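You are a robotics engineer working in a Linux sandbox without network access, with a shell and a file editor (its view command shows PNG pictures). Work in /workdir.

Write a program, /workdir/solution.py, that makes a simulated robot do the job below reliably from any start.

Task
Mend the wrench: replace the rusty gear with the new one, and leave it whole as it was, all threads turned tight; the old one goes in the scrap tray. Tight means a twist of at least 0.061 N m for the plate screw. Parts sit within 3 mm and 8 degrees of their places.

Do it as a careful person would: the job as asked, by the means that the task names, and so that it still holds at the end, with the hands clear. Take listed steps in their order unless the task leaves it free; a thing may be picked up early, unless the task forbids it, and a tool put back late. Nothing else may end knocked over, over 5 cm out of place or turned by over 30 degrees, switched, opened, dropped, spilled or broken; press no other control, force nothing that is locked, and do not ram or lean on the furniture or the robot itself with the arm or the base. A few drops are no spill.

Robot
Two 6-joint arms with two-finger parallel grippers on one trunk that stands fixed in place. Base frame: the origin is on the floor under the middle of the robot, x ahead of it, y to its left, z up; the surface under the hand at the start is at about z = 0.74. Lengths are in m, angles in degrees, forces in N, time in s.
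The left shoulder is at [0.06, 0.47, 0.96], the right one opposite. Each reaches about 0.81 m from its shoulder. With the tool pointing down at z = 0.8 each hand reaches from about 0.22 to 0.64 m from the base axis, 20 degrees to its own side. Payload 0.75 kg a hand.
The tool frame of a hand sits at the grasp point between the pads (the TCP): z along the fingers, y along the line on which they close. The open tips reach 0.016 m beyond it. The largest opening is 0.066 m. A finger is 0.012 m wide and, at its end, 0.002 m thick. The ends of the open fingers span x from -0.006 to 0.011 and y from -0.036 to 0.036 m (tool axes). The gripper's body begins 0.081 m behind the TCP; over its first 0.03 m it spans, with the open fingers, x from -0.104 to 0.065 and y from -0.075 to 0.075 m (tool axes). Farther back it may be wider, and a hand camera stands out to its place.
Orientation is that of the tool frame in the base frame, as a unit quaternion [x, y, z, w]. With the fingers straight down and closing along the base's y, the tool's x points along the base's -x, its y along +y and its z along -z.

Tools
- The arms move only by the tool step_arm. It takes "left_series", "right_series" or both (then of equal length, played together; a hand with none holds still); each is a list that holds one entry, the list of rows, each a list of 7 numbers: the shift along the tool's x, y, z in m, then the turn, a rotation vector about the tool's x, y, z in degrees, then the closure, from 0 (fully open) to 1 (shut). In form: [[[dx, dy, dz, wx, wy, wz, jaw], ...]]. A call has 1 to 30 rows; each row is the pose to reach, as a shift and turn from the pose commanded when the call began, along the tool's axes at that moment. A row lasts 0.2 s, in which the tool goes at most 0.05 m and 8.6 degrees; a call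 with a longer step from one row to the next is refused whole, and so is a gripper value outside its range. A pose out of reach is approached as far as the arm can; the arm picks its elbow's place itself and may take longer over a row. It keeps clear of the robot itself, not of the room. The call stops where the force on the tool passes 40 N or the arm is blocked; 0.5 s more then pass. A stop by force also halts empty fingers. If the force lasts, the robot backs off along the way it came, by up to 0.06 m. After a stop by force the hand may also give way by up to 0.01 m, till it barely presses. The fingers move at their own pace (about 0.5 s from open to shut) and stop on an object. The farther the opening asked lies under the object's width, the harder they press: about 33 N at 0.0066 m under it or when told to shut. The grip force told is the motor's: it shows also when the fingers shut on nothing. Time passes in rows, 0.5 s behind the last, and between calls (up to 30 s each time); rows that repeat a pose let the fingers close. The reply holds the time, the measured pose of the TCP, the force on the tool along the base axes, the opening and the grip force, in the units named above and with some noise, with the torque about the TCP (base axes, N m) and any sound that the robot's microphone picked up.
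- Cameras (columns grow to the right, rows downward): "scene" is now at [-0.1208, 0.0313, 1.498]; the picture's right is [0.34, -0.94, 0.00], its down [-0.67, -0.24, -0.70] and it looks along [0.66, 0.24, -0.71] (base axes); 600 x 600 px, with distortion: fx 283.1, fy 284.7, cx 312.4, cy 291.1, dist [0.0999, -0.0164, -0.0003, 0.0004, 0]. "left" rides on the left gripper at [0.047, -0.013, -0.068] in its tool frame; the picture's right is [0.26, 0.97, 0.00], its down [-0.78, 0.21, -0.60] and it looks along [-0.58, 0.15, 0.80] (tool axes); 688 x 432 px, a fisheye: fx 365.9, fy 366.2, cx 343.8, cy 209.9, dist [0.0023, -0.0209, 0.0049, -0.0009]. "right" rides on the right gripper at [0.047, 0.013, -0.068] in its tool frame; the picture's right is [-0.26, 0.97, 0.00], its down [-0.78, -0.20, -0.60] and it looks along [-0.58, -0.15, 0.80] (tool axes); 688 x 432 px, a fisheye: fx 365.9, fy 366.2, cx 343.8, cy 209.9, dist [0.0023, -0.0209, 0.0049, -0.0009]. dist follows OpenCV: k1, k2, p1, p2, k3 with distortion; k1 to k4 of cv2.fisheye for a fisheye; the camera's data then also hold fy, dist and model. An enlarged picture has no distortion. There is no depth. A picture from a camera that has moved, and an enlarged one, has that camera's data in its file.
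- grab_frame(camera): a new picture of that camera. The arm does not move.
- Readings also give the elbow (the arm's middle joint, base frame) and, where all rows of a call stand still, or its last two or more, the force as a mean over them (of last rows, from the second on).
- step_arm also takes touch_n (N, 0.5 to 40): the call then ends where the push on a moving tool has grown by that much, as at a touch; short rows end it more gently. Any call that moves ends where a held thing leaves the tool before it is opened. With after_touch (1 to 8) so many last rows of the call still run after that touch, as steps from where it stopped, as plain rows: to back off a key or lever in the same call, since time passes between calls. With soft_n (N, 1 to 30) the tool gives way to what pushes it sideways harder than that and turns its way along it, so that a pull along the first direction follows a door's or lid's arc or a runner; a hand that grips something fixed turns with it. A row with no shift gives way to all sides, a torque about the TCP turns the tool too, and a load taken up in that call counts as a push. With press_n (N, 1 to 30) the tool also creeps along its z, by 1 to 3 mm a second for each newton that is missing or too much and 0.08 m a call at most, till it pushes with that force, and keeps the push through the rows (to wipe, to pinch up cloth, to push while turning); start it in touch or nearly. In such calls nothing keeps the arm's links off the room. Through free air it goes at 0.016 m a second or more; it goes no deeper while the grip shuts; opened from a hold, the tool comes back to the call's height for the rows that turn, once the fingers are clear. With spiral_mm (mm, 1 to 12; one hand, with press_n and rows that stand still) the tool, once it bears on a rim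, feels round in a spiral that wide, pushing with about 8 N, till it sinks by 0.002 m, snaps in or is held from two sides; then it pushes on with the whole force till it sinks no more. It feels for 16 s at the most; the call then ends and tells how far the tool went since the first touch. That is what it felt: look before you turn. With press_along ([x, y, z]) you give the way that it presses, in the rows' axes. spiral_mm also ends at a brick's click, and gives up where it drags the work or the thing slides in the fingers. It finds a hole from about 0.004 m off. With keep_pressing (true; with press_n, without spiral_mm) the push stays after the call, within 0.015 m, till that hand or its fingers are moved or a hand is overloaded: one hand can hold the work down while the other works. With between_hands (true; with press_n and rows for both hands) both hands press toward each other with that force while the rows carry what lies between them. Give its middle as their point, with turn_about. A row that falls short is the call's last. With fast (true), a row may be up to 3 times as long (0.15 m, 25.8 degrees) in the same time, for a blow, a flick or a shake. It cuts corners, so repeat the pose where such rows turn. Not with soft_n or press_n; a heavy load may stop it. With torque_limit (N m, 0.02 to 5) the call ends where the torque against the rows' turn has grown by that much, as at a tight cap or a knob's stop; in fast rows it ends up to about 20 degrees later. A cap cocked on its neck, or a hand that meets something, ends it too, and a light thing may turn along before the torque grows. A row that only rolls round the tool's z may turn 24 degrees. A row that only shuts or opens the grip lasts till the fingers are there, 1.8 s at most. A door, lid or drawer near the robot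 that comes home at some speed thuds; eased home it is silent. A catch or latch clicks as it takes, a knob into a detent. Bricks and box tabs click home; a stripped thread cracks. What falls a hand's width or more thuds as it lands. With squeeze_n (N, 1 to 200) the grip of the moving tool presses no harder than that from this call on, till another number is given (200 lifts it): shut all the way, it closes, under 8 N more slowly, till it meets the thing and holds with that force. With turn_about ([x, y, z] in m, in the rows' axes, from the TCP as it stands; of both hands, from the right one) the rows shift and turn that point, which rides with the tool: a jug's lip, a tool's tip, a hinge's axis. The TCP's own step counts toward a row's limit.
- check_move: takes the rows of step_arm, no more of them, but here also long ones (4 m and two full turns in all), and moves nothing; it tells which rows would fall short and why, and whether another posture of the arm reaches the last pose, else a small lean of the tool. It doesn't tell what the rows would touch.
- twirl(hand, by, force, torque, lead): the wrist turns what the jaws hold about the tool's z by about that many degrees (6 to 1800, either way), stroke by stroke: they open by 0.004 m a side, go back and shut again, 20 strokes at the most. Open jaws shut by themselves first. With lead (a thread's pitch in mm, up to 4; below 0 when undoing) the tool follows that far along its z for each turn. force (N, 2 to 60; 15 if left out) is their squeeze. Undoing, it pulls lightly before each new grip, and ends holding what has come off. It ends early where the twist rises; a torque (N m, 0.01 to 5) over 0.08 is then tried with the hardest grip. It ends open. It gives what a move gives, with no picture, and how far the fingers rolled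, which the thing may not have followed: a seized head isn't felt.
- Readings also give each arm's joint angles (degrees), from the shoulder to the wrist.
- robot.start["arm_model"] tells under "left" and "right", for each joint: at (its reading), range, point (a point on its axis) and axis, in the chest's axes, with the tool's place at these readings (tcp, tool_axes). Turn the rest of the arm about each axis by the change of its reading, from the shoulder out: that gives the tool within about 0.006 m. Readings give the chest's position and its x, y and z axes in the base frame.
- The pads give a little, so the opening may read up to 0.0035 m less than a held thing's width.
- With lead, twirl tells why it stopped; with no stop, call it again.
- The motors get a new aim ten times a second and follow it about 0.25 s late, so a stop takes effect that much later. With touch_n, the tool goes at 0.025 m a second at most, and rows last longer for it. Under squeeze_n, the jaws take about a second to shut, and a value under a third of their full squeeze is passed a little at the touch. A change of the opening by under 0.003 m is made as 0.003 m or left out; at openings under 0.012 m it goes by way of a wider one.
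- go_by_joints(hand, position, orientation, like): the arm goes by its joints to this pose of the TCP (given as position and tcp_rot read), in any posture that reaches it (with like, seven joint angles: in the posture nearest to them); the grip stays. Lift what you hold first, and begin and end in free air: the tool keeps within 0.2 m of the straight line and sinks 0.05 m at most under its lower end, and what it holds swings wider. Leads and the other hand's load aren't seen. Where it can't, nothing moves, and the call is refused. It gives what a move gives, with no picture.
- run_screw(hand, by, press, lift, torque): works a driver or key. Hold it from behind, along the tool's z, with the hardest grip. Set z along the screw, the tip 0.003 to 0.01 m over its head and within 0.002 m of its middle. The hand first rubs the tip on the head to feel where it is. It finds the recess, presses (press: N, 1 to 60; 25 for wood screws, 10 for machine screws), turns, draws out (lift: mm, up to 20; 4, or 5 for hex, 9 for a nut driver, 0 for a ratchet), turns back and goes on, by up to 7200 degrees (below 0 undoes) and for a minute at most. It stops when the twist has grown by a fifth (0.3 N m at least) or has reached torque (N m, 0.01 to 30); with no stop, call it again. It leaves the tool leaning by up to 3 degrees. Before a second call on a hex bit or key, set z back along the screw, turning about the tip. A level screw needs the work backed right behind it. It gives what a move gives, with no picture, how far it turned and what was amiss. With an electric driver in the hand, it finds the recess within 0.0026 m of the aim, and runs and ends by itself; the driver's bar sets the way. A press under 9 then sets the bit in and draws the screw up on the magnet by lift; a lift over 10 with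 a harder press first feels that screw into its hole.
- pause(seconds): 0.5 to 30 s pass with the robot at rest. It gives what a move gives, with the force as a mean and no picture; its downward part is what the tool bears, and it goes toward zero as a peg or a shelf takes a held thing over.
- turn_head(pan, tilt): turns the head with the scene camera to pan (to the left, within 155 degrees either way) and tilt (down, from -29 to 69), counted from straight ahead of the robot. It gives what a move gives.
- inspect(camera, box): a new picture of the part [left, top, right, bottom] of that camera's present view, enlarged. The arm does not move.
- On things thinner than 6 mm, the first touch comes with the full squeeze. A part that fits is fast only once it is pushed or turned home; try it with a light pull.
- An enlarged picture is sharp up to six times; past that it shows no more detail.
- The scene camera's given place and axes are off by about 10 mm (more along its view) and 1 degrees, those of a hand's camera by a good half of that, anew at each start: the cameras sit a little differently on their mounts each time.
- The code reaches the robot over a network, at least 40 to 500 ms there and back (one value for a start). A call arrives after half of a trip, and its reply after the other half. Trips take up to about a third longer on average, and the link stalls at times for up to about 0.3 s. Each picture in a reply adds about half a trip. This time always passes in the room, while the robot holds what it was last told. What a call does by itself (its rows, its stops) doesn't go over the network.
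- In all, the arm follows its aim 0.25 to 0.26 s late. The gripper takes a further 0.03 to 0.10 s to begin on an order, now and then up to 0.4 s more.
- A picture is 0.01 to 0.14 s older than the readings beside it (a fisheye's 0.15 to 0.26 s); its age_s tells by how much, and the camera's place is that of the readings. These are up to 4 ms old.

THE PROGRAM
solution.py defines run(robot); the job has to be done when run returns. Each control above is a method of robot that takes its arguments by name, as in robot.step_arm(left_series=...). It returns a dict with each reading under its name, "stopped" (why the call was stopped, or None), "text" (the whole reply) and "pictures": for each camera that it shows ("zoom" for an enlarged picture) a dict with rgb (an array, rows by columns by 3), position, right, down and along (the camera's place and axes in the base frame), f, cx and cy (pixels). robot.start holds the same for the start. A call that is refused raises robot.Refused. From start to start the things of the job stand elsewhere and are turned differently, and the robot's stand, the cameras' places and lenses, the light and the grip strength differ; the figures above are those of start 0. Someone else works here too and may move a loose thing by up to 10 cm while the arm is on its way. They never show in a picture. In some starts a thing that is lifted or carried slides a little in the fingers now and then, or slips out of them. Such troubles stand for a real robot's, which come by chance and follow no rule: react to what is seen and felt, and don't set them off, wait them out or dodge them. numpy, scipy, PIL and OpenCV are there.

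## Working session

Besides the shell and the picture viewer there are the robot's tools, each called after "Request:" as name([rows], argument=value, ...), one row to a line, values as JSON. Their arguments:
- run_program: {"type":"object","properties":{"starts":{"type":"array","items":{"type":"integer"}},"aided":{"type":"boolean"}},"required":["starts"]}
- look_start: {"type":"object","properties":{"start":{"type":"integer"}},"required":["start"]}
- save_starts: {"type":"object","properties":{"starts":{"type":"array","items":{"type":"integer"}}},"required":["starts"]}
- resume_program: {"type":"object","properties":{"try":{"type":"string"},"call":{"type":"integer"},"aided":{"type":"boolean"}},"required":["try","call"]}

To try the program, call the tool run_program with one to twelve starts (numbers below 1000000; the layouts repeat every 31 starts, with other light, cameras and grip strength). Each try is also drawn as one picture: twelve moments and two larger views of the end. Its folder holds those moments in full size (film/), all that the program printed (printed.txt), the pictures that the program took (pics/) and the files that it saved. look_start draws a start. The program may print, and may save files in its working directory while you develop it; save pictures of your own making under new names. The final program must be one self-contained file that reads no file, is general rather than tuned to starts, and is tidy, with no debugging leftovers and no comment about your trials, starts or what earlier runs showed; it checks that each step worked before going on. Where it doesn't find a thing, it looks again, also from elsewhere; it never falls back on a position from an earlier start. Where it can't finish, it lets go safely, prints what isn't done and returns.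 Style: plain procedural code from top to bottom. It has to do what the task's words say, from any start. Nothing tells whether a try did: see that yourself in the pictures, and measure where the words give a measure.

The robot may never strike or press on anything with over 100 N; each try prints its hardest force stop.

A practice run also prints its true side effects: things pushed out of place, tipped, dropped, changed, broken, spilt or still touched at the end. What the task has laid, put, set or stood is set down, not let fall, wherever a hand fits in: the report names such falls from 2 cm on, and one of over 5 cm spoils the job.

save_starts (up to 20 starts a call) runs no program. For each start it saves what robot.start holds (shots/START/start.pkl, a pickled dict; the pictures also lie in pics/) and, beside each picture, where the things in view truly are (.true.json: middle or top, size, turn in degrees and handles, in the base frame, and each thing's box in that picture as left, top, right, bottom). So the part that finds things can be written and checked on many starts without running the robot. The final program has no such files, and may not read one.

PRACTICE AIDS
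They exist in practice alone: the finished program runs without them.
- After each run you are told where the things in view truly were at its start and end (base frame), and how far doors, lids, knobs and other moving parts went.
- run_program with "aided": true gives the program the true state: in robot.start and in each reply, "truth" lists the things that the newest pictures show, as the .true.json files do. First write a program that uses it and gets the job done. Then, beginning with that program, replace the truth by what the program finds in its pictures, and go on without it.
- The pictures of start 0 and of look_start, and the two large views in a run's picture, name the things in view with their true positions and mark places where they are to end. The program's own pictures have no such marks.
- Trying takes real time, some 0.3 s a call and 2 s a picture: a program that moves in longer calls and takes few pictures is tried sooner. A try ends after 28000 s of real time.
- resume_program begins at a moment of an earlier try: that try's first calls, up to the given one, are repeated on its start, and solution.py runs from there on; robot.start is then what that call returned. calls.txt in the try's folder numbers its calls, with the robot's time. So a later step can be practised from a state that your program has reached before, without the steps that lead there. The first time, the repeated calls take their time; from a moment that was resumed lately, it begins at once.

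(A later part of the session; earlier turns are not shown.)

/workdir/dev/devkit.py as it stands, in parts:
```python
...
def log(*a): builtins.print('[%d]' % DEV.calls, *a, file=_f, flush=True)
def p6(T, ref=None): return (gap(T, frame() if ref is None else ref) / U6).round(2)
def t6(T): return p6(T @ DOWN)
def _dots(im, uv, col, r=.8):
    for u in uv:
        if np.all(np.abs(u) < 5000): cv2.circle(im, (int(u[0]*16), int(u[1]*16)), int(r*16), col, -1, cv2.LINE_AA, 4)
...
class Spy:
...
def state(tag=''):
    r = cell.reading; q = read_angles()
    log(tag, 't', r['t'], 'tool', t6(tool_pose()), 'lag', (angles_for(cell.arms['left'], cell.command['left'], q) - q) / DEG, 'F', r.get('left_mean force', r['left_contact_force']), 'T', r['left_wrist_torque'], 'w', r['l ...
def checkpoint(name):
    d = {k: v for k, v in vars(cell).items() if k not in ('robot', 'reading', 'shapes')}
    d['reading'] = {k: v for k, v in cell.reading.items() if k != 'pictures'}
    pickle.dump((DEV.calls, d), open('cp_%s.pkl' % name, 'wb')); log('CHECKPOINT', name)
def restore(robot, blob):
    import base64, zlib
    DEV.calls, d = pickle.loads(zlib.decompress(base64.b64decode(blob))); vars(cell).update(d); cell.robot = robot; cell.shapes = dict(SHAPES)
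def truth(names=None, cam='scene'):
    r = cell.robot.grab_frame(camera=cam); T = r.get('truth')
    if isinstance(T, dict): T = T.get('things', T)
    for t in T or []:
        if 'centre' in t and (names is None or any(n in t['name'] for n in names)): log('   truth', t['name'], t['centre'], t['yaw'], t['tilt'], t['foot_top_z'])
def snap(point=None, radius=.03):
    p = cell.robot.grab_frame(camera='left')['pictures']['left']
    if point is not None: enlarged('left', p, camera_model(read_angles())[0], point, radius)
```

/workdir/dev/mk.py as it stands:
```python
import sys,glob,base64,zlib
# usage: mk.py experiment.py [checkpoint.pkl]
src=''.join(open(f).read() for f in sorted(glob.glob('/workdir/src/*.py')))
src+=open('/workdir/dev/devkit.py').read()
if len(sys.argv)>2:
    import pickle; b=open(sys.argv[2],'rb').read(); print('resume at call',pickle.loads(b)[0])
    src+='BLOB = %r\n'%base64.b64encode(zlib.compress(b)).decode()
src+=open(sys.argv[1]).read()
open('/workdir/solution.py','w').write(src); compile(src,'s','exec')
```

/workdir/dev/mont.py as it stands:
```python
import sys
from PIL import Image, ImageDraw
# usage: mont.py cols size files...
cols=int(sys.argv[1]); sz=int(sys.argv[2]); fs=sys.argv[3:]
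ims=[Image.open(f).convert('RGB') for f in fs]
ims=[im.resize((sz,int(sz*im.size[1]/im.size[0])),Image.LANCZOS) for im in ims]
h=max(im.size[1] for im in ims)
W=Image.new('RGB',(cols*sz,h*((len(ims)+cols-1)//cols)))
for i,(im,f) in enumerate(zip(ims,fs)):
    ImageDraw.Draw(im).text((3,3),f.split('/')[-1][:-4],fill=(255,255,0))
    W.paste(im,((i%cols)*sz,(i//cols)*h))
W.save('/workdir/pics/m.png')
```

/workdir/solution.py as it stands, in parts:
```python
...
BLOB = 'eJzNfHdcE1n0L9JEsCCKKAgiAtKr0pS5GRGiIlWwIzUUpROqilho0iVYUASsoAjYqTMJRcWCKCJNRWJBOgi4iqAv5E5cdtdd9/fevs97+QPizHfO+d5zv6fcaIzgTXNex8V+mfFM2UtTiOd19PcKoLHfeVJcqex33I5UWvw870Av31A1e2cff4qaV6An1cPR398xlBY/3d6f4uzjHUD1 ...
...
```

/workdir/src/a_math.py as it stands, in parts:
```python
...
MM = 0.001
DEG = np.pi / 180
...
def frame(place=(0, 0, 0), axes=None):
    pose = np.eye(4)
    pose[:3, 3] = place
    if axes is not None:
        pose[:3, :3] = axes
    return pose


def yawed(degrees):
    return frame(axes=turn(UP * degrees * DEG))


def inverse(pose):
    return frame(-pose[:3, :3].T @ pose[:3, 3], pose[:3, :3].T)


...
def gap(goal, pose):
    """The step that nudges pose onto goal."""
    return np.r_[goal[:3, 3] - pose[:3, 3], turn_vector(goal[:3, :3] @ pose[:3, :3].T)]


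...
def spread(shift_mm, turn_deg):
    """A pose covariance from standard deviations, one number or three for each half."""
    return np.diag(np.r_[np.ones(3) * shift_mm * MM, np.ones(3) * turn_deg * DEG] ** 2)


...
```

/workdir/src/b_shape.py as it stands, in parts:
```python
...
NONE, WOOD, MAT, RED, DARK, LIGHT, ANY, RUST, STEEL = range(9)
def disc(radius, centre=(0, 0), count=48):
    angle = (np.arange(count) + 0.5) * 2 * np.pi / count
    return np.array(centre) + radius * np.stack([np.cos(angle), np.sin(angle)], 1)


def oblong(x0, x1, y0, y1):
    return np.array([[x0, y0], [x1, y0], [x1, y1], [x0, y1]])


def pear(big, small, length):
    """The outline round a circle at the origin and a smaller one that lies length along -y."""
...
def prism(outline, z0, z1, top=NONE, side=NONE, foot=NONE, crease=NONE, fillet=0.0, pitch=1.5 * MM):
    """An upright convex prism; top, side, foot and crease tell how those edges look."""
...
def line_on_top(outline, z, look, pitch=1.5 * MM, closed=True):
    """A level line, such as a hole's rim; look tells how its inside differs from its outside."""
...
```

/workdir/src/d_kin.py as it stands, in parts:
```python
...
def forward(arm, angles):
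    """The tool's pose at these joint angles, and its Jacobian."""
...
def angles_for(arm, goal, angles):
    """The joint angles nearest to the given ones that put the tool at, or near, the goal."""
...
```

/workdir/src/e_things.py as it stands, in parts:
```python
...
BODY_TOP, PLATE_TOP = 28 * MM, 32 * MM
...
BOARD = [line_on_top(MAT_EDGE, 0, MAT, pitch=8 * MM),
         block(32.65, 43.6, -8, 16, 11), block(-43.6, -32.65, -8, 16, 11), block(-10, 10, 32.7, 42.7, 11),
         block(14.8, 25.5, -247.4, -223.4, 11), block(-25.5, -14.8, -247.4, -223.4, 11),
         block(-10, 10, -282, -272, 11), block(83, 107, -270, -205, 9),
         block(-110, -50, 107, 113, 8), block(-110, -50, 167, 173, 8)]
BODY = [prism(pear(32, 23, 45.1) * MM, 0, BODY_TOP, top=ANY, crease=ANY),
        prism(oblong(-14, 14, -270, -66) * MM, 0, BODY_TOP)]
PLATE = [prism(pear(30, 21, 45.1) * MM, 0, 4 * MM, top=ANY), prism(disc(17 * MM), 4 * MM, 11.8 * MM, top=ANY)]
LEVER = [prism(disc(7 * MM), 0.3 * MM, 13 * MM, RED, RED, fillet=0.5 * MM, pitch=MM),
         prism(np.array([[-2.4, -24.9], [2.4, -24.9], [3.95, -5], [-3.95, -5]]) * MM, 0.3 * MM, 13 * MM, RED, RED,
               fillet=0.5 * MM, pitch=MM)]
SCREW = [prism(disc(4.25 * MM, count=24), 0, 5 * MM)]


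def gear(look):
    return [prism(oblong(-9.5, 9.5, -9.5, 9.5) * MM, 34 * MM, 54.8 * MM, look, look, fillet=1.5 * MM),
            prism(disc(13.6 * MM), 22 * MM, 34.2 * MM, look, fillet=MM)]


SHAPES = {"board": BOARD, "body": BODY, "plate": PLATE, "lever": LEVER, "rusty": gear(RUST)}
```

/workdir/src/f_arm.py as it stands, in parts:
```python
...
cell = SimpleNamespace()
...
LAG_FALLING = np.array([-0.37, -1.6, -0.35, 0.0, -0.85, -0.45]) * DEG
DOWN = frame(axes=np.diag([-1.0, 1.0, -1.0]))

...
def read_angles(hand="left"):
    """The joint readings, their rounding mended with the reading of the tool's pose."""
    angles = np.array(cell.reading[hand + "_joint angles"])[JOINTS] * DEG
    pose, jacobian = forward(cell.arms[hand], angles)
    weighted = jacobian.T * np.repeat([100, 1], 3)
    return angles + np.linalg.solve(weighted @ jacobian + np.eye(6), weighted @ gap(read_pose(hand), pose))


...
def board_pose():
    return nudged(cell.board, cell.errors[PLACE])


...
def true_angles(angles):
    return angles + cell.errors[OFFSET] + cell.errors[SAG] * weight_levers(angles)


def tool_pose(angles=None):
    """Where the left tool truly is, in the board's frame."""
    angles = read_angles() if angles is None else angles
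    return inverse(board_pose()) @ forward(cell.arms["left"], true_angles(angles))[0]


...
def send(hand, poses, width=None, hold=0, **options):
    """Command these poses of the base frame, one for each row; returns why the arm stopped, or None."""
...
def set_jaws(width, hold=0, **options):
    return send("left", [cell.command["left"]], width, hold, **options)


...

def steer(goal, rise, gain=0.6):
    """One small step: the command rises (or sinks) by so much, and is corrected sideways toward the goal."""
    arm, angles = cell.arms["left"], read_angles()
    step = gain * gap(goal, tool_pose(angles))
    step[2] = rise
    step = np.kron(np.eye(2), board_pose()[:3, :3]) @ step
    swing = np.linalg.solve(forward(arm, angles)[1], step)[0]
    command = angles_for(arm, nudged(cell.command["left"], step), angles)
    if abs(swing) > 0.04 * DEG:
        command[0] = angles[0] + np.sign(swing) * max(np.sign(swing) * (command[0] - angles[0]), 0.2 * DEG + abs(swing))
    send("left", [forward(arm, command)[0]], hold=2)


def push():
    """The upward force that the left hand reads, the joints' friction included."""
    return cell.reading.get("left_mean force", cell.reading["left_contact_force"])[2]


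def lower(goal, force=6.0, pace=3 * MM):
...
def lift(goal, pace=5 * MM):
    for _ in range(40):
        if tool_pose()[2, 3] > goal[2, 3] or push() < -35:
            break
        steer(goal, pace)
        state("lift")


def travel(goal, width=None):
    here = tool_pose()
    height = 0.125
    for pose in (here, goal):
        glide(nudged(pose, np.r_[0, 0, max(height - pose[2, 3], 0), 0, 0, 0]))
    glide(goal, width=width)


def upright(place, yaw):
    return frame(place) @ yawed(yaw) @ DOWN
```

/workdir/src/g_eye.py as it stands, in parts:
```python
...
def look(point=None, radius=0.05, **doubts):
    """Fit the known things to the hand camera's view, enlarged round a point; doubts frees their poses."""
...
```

View /workdir/pics/m.png

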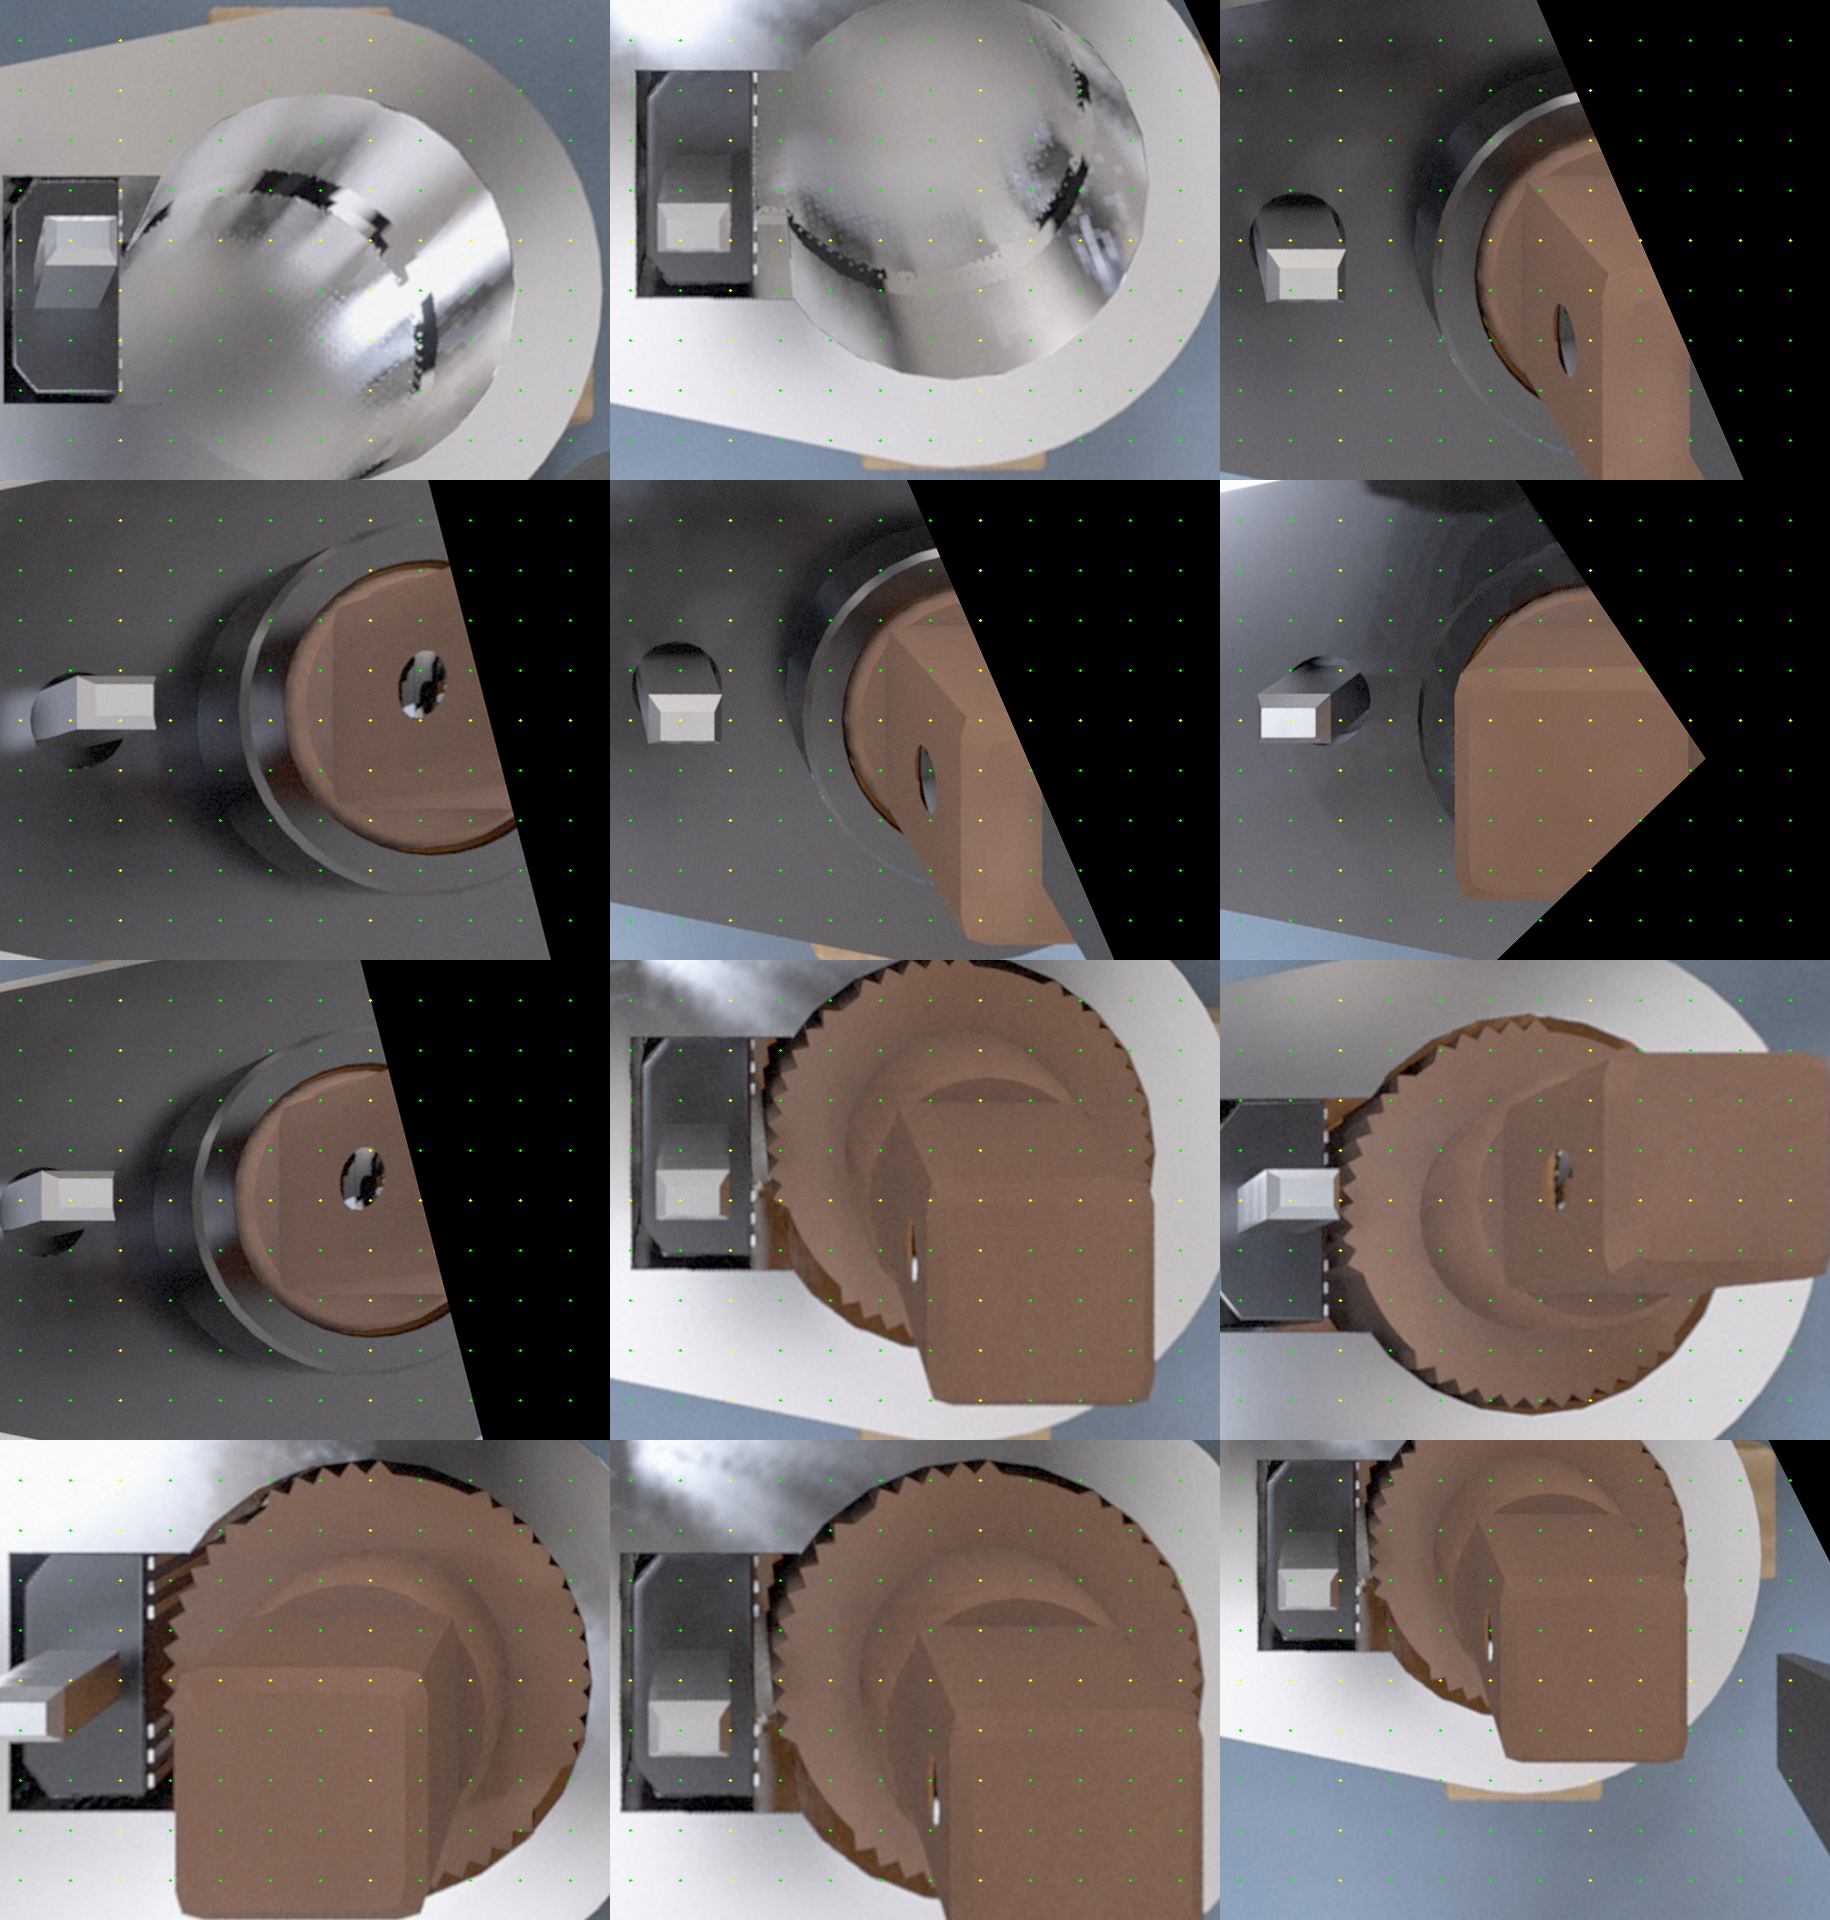

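```bash
cd /workdir && python3 - <<'EOF'
s=open('src/f_arm.py').read()
i=s.index('def steer('); j=s.index('def push')
s=s[:i]+'''def steer(goal, rise, force=0.0):
    """One small step: the tool rises (or sinks) by so much, presses down harder by force, and makes for the goal's axis.

    The wrist does most of the sideways work and the shoulder the height, since the big joints stick.
    """
    arm, angles = cell.arms["left"], read_angles()
    lag = angles_for(arm, cell.command["left"], angles) - angles
    step = gap(goal, tool_pose(angles))
    step[2] = rise
    jacobian = np.kron(np.eye(2), board_pose()[:3, :3].T) @ forward(arm, true_angles(angles))[1]
    weighted = jacobian.T @ np.linalg.inv(spread(0.1, 0.5))
    change = np.linalg.solve(weighted @ jacobian + np.diag(JOINT_EASE ** -2.0), weighted @ step)
    cell.wrist_lag = np.clip(0.7 * cell.wrist_lag + 0.3 * lag[3:], *WRIST_LAG)
    lag[3:] = cell.wrist_lag
    if rise:
        lag[1] = min(lag[1], -1.3 * DEG) if rise > 0 else max(lag[1], -0.3 * DEG)
    send("left", [forward(arm, angles + change + lag + force * LAG_PER_NEWTON)[0]], hold=2)


'''+s[j:]
s=s.replace('''DOWN = frame(''','''WRIST_LAG = np.array([[-0.5, -1.0, -0.3], [1.0, 0.1, 0.3]]) * DEG
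LAG_PER_NEWTON = np.array([0, 0.1, 0.075, 0, 0, 0]) * DEG
JOINT_EASE = np.array([0.15, 20, 0.4, 20, 20, 20]) * DEG
DOWN = frame(''')
open('src/f_arm.py','w').write(s)
s=open('src/e_things.py').read()
i=s.index('BODY = ')
s=s[:i]+'''BODY = [prism(pear(32, 23, 45.1) * MM, 0, BODY_TOP, top=ANY, crease=ANY),
        prism(oblong(-14, 14, -270, -66) * MM, 0, BODY_TOP),
        line_on_top(np.array([[-12.95, -24], [-12.95, -35.9], [12.95, -35.9], [12.95, -24]]) * MM, BODY_TOP, DARK, closed=False)]
PAWL = [prism(oblong(-2.35, 2.35, -3.6, 3.6) * MM, BODY_TOP, 41 * MM, top=LIGHT, crease=LIGHT, pitch=0.6 * MM)]
PLATE = [prism(pear(30, 21, 45.1) * MM, 0, 4 * MM, top=ANY, foot=ANY), prism(disc(17.5 * MM), 4 * MM, 12 * MM)]
LEVER = [prism(disc(7 * MM), 0.3 * MM, 13 * MM, RED, RED, fillet=0.5 * MM, pitch=MM),
         prism(np.array([[-2.4, -24.9], [2.4, -24.9], [3.95, -5], [-3.95, -5]]) * MM, 0.3 * MM, 13 * MM, RED, RED,
               fillet=0.5 * MM, pitch=MM)]
SCREW = [prism(disc(4.25 * MM, count=24), 0, 5 * MM)]


def gear(look):
    return [prism(oblong(-9.5, 9.5, -9.5, 9.5) * MM, 34 * MM, 54.8 * MM, look, look, fillet=1.5 * MM),
            prism(disc(13.15 * MM), 21.5 * MM, 34 * MM), prism(disc(21 * MM), 0, 21.5 * MM, look)]


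SHAPES = {"board": BOARD, "body": BODY, "pawl": PAWL, "plate": PLATE, "lever": LEVER, "rusty": gear(RUST), "gear": gear(ANY)}
'''
open('src/e_things.py','w').write(s)
s=open('dev/devkit.py').read()
s=s.replace("cell.shapes = dict(SHAPES)","cell.shapes = dict(SHAPES); cell.wrist_lag = getattr(cell, 'wrist_lag', WRIST_LAG.mean(0))")
s=s.replace("def t6(T): return p6(T @ DOWN)","""def t6(T):
    P = T @ DOWN; yaw = np.arctan2(P[1, 0], P[0, 0]) / DEG
    return np.r_[p6(P @ yawed(-yaw))[:5], round(yaw, 1)]""")
open('dev/devkit.py','w').write(s)
EOF
cat > dev/x8.py <<'EOF'
def run(robot):
    restore(Spy(robot), BLOB)
    c=np.array([-.0005,.0005,0])
    lift(upright(c+[0,0,.09],90))
    travel(upright([.083,.05,.04],90)); state()
    lower(upright([.083,.05,.019],90),force=5); snap([.083,.03,.01],.05)
    set_jaws(.046); state('open'); truth(['plate'],'left')
    cell.poses['plate']=frame([.083,.05,0])
    lift(upright([.083,.05,.05],90),8*MM); look([.083,.03,.01],.055,plate=spread([2,2,0],[0,0,2]))
    travel(upright([0,0,.085],90),.04)
    lower(upright(c+[0,0,.061],90)); set_jaws(0,hold=2); state('shut')
    lift(upright(c+[0,0,.09],90))
    travel(upright([.075,.215,.075],90)); lower(upright([.075,.215,.056],90),force=5); set_jaws(.04); state('open')
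    del cell.poses['rusty']
    g=np.array([.324-.415,.042-.088,0]); cell.poses['gear']=frame(g)@yawed(42)
    for yaw,z in ((-48,.12),(-48,.085),(42,.085)):
        travel(upright(g+[0,0,z],yaw),.05); r=look(g+[0,0,.03],.04,gear=spread([2,2,0],[0,0,3]))
    lower(upright(g+[0,0,.054],42)); set_jaws(0,hold=2); state('shut')
    cell.poses['gear']=inverse(tool_pose())@cell.poses['gear']; cell.held=['gear']; log(p6(DOWN@cell.poses['gear']))
    look(g+[0,0,.03],.04,gear=spread([1,1,1],[1,2,2]))
    lift(upright(g+[0,0,.07],42))
    look(g+[0,0,.045],.04,gear=spread([1,1,1],[1,2,2]))
    travel(upright(c+[0,0,.095],90)); state()
    look(c+[0,0,.07],.04,gear=spread([1,1,1],[1,2,2]),body=spread([1,1,0],[0,0,.3]))
    checkpoint('hover')
    off=(upright([0,0,0],90)@cell.poses['gear'])[:3,3]*[0,1,0]
    lower(upright(c-off+[0,0,.084],90)); lower(upright(c-off+[0,0,.078],90),force=4,pace=2*MM); lower(upright(c-off+[0,0,.057],90),force=5)
    snap(c+[0,0,.04],.04); truth(['gear'],'left')
    checkpoint('in')
EOF
python3 dev/mk.py dev/x8.py runs/014_start3/cp_plate.pkl
```

```text
resume at call 329
```

Request:
resume_program(try="014_start3", call=329, aided=true)

```text
start 3: the program ran to its end; ended at 723 s after 101 calls; force stops 0; side effects: mend gear is still touched; picture: runs/015_start3/film.png
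truly, at the start (base frame, m): gear middle [0.324, 0.042, 0.779], turned 132.0 degrees; ratchet cover plate middle [0.415, 0.07, 0.786], turned -90.0 degrees; plate screw middle [0.403, 0.038, 0.78], turned -90.0 degrees; plate screw middle [0.427, 0.038, 0.78], turned -90.0 degrees; red reversing lever middle [0.415, 0.05, 0.791], turned -90.0 degrees; rusty gear middle [0.415, 0.088, 0.785], turned -90.0 degrees; scrap tray top [0.49, 0.303, 0.756], turned -90.0 degrees; wrench body middle [0.415, -0.031, 0.766], turned -90.0 degrees; blue work board middle [0.45, 0.018, 0.767], turned -90.0 degrees; yellow t-handle hex key middle [0.47, -0.277, 0.811], turned -90.0 degrees; scrap tray middle [0.49, 0.303, 0.766], turned -90.0 degrees; wrench leaflet middle [0.747, -0.021, 0.873], turned -84.0 degrees
truly, at the end (base frame, m): ratchet pawl middle [0.414, 0.06, 0.776], turned -90.0 degrees; gear middle [0.414, 0.089, 0.786], turned -180.0 degrees; ratchet cover plate middle [0.498, 0.118, 0.758], turned -90.0 degrees; plate screw middle [0.482, 0.087, 0.759], turned 23.0 degrees; plate screw middle [0.507, 0.088, 0.759], turned -126.0 degrees; red reversing lever middle [0.405, 0.188, 0.758], turned -180.0 degrees; rusty gear middle [0.488, 0.301, 0.783], turned -90.0 degrees; scrap tray top [0.49, 0.303, 0.756], turned -90.0 degrees; blue work board middle [0.45, 0.018, 0.767], turned -90.0 degrees; wrench body middle [0.415, -0.031, 0.766], turned -90.0 degrees; scrap tray middle [0.49, 0.303, 0.766], turned -90.0 degrees; yellow t-handle hex key middle [0.47, -0.277, 0.811], turned -90.0 degrees; wrench leaflet middle [0.747, -0.021, 0.873], turned -84.0 degrees
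```

```bash
cd /workdir; R=$(ls -d runs/* | tail -1); sed 's/ T \[.*\] w/ w/; s/ t [0-9.]* / /; s/  */ /g' $R/log.txt | cut -c1-190; python3 dev/mont.py 3 560 $(ls $R/pics/*zoom.png | tail -9)
```

```text
[330] lift tool [-1.1 1.8 48.36 0.44 0.17 89.8 ] lag [ 0.38 -1.83 0.64 0.45 -0.44 0.23] F [1.55, -0.61, -4.76] w 0.0342 29.9
[331] lift tool [-0.54 0.65 51.9 0.08 -0.05 89.8 ] lag [ 0.36 -2. 0.65 0.41 -0.4 0.29] F [5.54, -5.21, -5.54] w 0.0342 30.2
[332] lift tool [-1.14 1.5 55.72 0.21 0.08 89.8 ] lag [ 0.37 -2.09 0.58 0.42 -0.6 0.36] F [3.99, -4.07, -6.76] w 0.0342 30.2
[333] lift tool [-0.25 0.04 62.78 -0.25 -0.43 90. ] lag [ 0.3 -1.82 0.49 0.53 -0.4 0.13] F [6.0, -5.16, -6.07] w 0.0342 30.0
[334] lift tool [-0.1 0.06 67.9 -0.42 -0.55 90. ] lag [ 0.3 -1.71 0.3 0.42 -0.07 0.21] F [7.35, -7.02, -5.78] w 0.0342 30.3
[335] lift tool [-1.14 0.98 71.38 -0.17 -0.36 90. ] lag [ 0.26 -1.77 0.1 0.51 -0.22 0.16] F [3.36, -3.08, -6.68] w 0.0342 29.8
[336] lift tool [-1.44 0.85 74.93 -0.25 -0.29 90. ] lag [ 0.24 -1.85 -0.05 0.37 -0.26 0.18] F [1.19, -1.39, -7.42] w 0.0342 30.0
[337] lift tool [-0.57 0.33 79.95 -0.3 -0.51 90. ] lag [ 0.19 -1.9 0.04 0.49 -0.38 0.1 ] F [0.38, 0.05, -6.61] w 0.0342 29.8
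[338] lift tool [-0.9 0.8 84.8 -0.34 -0.5 90. ] lag [ 0.19 -1.78 -0.2 0.44 -0.15 0.12] F [1.3, -0.11, -6.56] w 0.0342 30.3
[339] lift tool [-0.15 -0.05 90.53 -0.4 -0.55 90. ] lag [ 0.16 -1.89 0.14 0.48 -0.53 0.08] F [0.76, 0.13, -6.39] w 0.0342 29.7
[342] tool [85.01 50.26 37.84 -0.01 0.05 90.4 ] lag [ 0.35 -0.37 1.53 0.15 -1. -0.04] F [1.9, -0.3, 1.0] w 0.0342 29.6
[343] lower tool [80.07 51.89 25.48 0.46 1.09 90.4 ] lag [ 0.33 -0.32 0.96 0.32 -0.55 -0.29] F [-0.8, 0.81, 1.25] w 0.0342 30.1
[344] lower tool [80.8 50.69 21.46 0.32 0.75 90.2 ] lag [ 0.28 -0.4 0.99 0.27 -1.09 -0.3 ] F [-4.5, 3.6, 1.19] w 0.0342 29.9
[345] lower tool [83.18 49.4 20.74 -0.07 0.07 90.2 ] lag [ 0.28 -0.13 1.02 0.2 -0.73 -0.3 ] F [-0.73, 1.06, 2.42] w 0.0342 30.0
[346] lower tool [83.37 49.31 20.46 -0.13 -0. 90.2 ] lag [ 0.28 0.02 1.01 0.17 -0.63 -0.36] F [3.91, -2.89, 5.61] w 0.0342 29.7
[349] open tool [84.25 48.75 20.36 -0.28 -0.26 90.2 ] lag [ 0.28 0. 1.02 0.21 -0.33 -0.37] F [6.9, -5.28, 0.06] w 0.0462 0.0
[350] truth ratchet cover plate [0.498, 0.118, 0.758] -90.0 0 [0.752, 0.764]
[350] truth plate screw [0.482, 0.087, 0.759] 23.0 40 [0.75, 0.769]
[350] truth plate screw [0.507, 0.088, 0.759] -126.0 42 [0.75, 0.769]
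[351] lift tool [81.72 50.5 25.17 0.16 0.41 90.1 ] lag [ 0.28 -1.6 0.97 0.13 -0.59 -0.23] F [9.86, -7.34, -4.23] w 0.0462 0.0
[352] lift tool [81.16 51. 29.77 0.25 0.59 90.1 ] lag [ 0.3 -1.98 1.01 0.07 -0.9 -0.22] F [3.6, -2.56, -4.67] w 0.0462 0.1
[353] lift tool [83.23 49.25 40.35 -0.27 -0.18 89.9 ] lag [ 0.28 -1.71 1. 0.1 -0.7 -0.12] F [6.49, -4.84, -4.75] w 0.0462 0.0
[354] lift tool [82.81 49.46 47.08 -0.29 -0.17 89.8 ] lag [ 0.28 -1.8 0.92 0.01 -0.42 0. ] F [8.56, -6.81, -4.44] w 0.0462 0.1
[355] lift tool [81.67 50.55 53.08 -0.08 0.07 89.8 ] lag [ 0.28 -1.93 0.78 -0.02 -0.68 0.08] F [3.74, -2.54, -4.46] w 0.0462 0.0
[357] look cam [-0.32 -0.48 -0.13 0.06 -0.04 0.12] {'board': '146/188', 'body': '73/81', 'plate': '234/244', 'rusty': '10/37'}
[357] plate at [82.97 48.48 0. 0. 0. 0.26] sd [0.13 0.18 0. 0. 0. 0.21] surprise 0.8
[361] lower tool [-0.37 1.1 70.19 0.43 0.28 89.8 ] lag [-0.25 -0.01 0.63 0.21 -0.41 0.09] F [-2.52, 2.05, 2.22] w 0.0402 0.0
[362] lower tool [ 0.13 0.62 65.78 0.41 0.26 89.8 ] lag [-0.24 -0.11 0.86 0.34 -0.61 0.06] F [-2.68, 1.64, 2.2] w 0.0402 0.0
[363] lower tool [ 0.37 0.38 63.77 0.36 0.21 89.8 ] lag [-0.23 -0.1 1.05 0.39 -0.6 0.1 ] F [-0.6, -0.04, 2.39] w 0.0402 0.0
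[364] lower tool [-0.01 0.77 61.65 0.36 0.21 89.8 ] lag [-0.22 0. 0.99 0.44 -0.45 0.14] F [0.46, -1.48, 2.92] w 0.0402 0.1
[365] lower tool [ 0.02 0.93 60.74 0.38 0.23 89.8 ] lag [-0.2 -0.1 1.12 0.48 -0.62 0.19] F [0.64, -1.34, 3.01] w 0.0402 0.1
[366] shut tool [ 0.01 0.85 60.64 0.38 0.22 89.8 ] lag [-0.2 -0.11 1.13 0.48 -0.61 0.19] F [1.37, -1.86, 3.7] w 0.0186 30.0
[367] lift tool [-0.94 1.08 60.58 0.45 0.43 89.8 ] lag [-0.21 -1.88 1.18 0.43 -0.4 0.24] F [8.72, -9.88, -4.35] w 0.0186 30.5
[368] lift tool [-0.96 1.55 61.67 0.14 0.17 90.1 ] lag [-0.16 -2.02 0.64 0.39 0.17 0.11] F [11.39, -13.22, -7.92] w 0.0186 29.5
[369] lift tool [-1.21 1.56 64.58 -0.03 0.12 90.1 ] lag [-0.14 -2.13 0.4 0.37 -0.19 0.03] F [7.66, -8.4, -8.23] w 0.0186 29.9
[370] lift tool [-0.43 1.38 69.3 -0.23 -0.16 90.1 ] lag [-0.09 -2.08 0.25 0.45 -0.22 -0.01] F [6.11, -6.4, -8.14] w 0.0186 29.3
[371] lift tool [-1.01 1.94 72.03 -0.11 -0.04 90.1 ] lag [-0.06 -2.24 0.08 0.51 -0.27 -0.07] F [1.97, -2.6, -9.29] w 0.0186 29.7
[372] lift tool [-1.25 1.58 76.64 -0.28 -0.12 90.1 ] lag [-0.05 -2.16 -0.15 0.48 -0.32 -0.1 ] F [2.31, -2.8, -8.6] w 0.0186 30.2
[373] lift tool [-0.57 0.48 82.29 -0.59 -0.14 90.3 ] lag [ 0.02 -2.18 0.02 0.23 -0.52 -0.12] F [0.25, -0.79, -8.98] w 0.0186 29.8
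[374] lift tool [-1.44 1.24 85.77 -0.44 -0.05 90.2 ] lag [ 0.03 -2.19 -0.27 0.29 -0.23 -0.22] F [0.62, -1.43, -8.76] w 0.0186 29.8
[375] lift tool [ 0.17 0.37 91.01 -0.68 -0.48 90.2 ] lag [ 0.07 -2.19 -0.23 0.37 -0.2 -0.26] F [0.94, -0.53, -9.23] w 0.0186 29.7
[379] lower tool [ 74. 214.57 63.43 0.07 0.49 89.9 ] lag [ 0.31 -0.24 0.79 0.11 -0.64 0.14] F [0.94, 0.6, -0.06] w 0.0186 29.4
[380] lower tool [ 74.24 214.28 60.58 0.06 0.48 89.9 ] lag [ 0.28 -0.21 0.93 -0.09 -0.85 0.29] F [1.18, 0.11, 0.21] w 0.0186 30.2
[381] lower tool [ 74.07 214.39 58.81 0.06 0.41 89.9 ] lag [ 0.25 -0.05 0.91 -0.17 -0.85 0.36] F [2.23, -0.45, 2.85] w 0.0186 29.7
[382] lower tool [ 74.47 214.1 58.41 -0.05 0.23 89.9 ] lag [ 0.23 0.23 0.94 -0.29 -0.97 0.44] F [3.52, -1.43, 8.7] w 0.0186 30.4
[383] open tool [ 74.53 214.07 58.5 -0.04 0.14 89.8 ] lag [ 0.21 0.27 0.88 -0.23 -0.87 0.49] F [-0.49, 0.27, 0.92] w 0.0396 0.1
[388] look cam [0.6 0.02 0.62 0.03 0.04 0.03] {'board': '194/204', 'body': '90/94', 'plate': '38/47', 'gear': '115/142'}
[388] gear at [-90.68 -46.22 0. 0. 0. 42.64] sd [0.13 0.25 0. 0. 0. 0.54] surprise 0.3
[393] look cam [ 0.22 -0.15 0.31 0.11 -0.01 0.09] {'board': '174/184', 'body': '73/74', 'plate': '28/37', 'gear': '103/149'}
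[393] gear at [-91.24 -46.17 0. 0. 0. 43.05] sd [0.16 0.26 0. 0. 0. 0.56] surprise 0.4
[398] look cam [ 0.34 -0.2 0.39 0.06 0.07 0.08] {'board': '117/145', 'body': '72/72', 'plate': '21/31', 'gear': '102/147'}
[398] gear at [-90.86 -46.27 0. 0. 0. 43.27] sd [0.13 0.23 0. 0. 0. 0.62] surprise 0.4
[399] lower tool [-90.33 -46.12 72.36 0.05 -0.28 42.6 ] lag [-0.23 0.32 0.47 0.44 -0.02 -0.53] F [0.31, -1.68, 3.03] w 0.0495 0.0
[400] lower tool [-90.21 -46.34 62.25 0.06 -0.3 42.5 ] lag [-0.25 0.32 0.27 0.51 0.07 -0.68] F [0.24, -1.62, 2.78] w 0.0495 0.1
[401] lower tool [-89.8 -46.32 57.94 0.16 -0.3 42.1 ] lag [-0.25 0.24 0.37 0.63 -0.17 -0.49] F [-0.64, -0.01, 3.4] w 0.0495 0.0
[402] lower tool [-90.41 -45.35 53.01 0.48 0.08 41.9 ] lag [-0.21 -0.04 0.5 0.57 -0.35 -0.23] F [-3.02, 3.94, 2.44] w 0.0495 0.0
[403] shut tool [-90.3 -45.57 53.1 0.38 0.07 41.9 ] lag [-0.19 -0.02 0.48 0.52 -0.26 -0.21] F [0.17, -0.81, 2.79] w 0.0186 30.1
[403] [ -0.99 -0.16 -53.1 -0.33 0.2 0.07]
[405] look cam [ 0.13 0.03 -0.17 0.01 0.02 -0.03] {'board': '92/103', 'body': '10/10', 'gear': '97/128'}
[405] gear in hand [ -1.16 -0.29 -53.9 -0.89 0.46 0.83] sd [0.14 0.33 0.36 0.54 0.46 0.5 ] surprise 1.1
[406] lift tool [-91.13 -44.63 53.41 0.61 0.26 41.8 ] lag [-0.19 -1.84 0.5 0.64 -0.24 -0.14] F [5.55, -10.46, -5.94] w 0.0186 30.6
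[407] lift tool [-91.63 -43.97 55.41 0.74 0.38 41.8 ] lag [-0.17 -2.21 0.55 0.64 -0.66 -0.07] F [4.31, -7.7, -8.63] w 0.0186 30.5
[408] lift tool [-90.51 -45.74 61.36 -0.13 -0.19 41.9 ] lag [-0.17 -1.96 0.27 0.72 -0.07 -0.19] F [7.31, -11.76, -7.44] w 0.0186 30.4
[409] lift tool [-91.13 -45.03 64.77 -0.05 -0.1 41.9 ] lag [-0.16 -2.04 0.08 0.72 -0.17 -0.17] F [4.23, -7.64, -8.16] w 0.0186 30.1
[410] lift tool [-90.93 -45.6 70.08 -0.32 -0.22 42. ] lag [-0.15 -1.94 -0.03 0.7 -0.2 -0.2 ] F [2.7, -4.62, -8.75] w 0.0186 30.0
[412] look cam [ 0.18 -0.24 0.29 0.04 0.06 -0.02] {'board': '79/97', 'body': '25/26', 'gear': '89/124'}
[412] gear in hand [ -1.17 -0.23 -53.85 -0.81 0.41 0.8 ] sd [0.15 0.36 0.41 0.58 0.46 0.51] surprise 1.0
[415] tool [-0.24 2.65 90.46 0.35 -0.08 90.2 ] lag [ 0.44 -0. 0.3 0.31 -0.3 0. ] F [1.5, 0.4, -0.3] w 0.0186 30.1
[417] look cam [ 0. -0.11 -0.12 0.02 -0.1 -0. ] {'board': '198/199', 'body': '211/216', 'plate': '120/150', 'gear': '88/107'}
[417] body at [-0.47 0.23 0. 0. 0. 0.03] sd [0.1 0.12 0. 0. 0. 0.15] surprise 0.5
[417] gear in hand [ -1.82 -0.1 -51.76 1.02 -1.14 -0.28] sd [0.14 0.45 0.38 0.69 0.41 0.54] surprise 2.2
[417] CHECKPOINT hover
[418] lower tool [-1.85 1.28 84.46 0.36 0.29 90.2 ] lag [ 0.31 -0.31 0.31 0.55 -0.31 -0.47] F [-2.24, 2.97, -0.75] w 0.0186 29.8
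[419] lower tool [-1.65 1.05 81.18 0.36 0.34 90.1 ] lag [ 0.27 -0.37 0.42 0.3 -0.55 -0.27] F [-3.88, 3.84, -0.84] w 0.0186 30.4
[420] lower tool [-0.79 0.02 80.19 0.08 0.09 90. ] lag [ 0.22 -0.25 0.54 0.25 -0.31 -0.22] F [-0.22, 0.14, -0.11] w 0.0186 30.4
[421] lower tool [-1.18 0.4 78.67 0.07 0.06 90. ] lag [ 0.16 -0.11 0.37 0.18 -0.07 -0.17] F [0.84, -0.9, 0.28] w 0.0186 30.0
[422] lower tool [-1.22 0.46 77.34 0.15 0.15 89.9 ] lag [ 0.12 -0.26 0.51 0.08 -0.32 -0.08] F [-0.31, 0.12, 0.03] w 0.0186 29.6
[423] lower tool [-0.9 1.35 68.29 0.32 -0.04 89.8 ] lag [ 0.06 0.06 0.15 0.3 0.06 -0.04] F [0.77, -1.46, -0.07] w 0.0186 29.8
[424] lower tool [-0.87 1.33 61.5 0.46 0.09 89.8 ] lag [ 0.01 -0.13 0.26 0.3 -0.25 0.01] F [-1.48, 1.27, -0.16] w 0.0186 30.1
[425] lower tool [-0.66 1.33 59.5 0.5 0.07 89.8 ] lag [-0.04 -0.1 0.41 0.36 -0.47 0.04] F [-0.34, 0.71, 0.14] w 0.0186 29.9
[426] lower tool [-0.49 1.14 59.5 0.42 0.05 89.8 ] lag [-0.08 0.08 0.59 0.33 -0.63 0.1 ] F [1.42, -1.02, 4.6] w 0.0186 30.2
[427] lower tool [-0.34 1.12 59.39 0.44 -0.05 89.8 ] lag [-0.15 0.27 0.72 0.47 -0.63 0.1 ] F [-1.16, 1.4, 6.85] w 0.0186 29.6
[430] truth gear [0.414, 0.089, 0.786] -180.0 0 [0.758, 0.813]
[430] truth rusty gear [0.488, 0.301, 0.783] -90.0 0 [0.756, 0.811]
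[430] CHECKPOINT in
```

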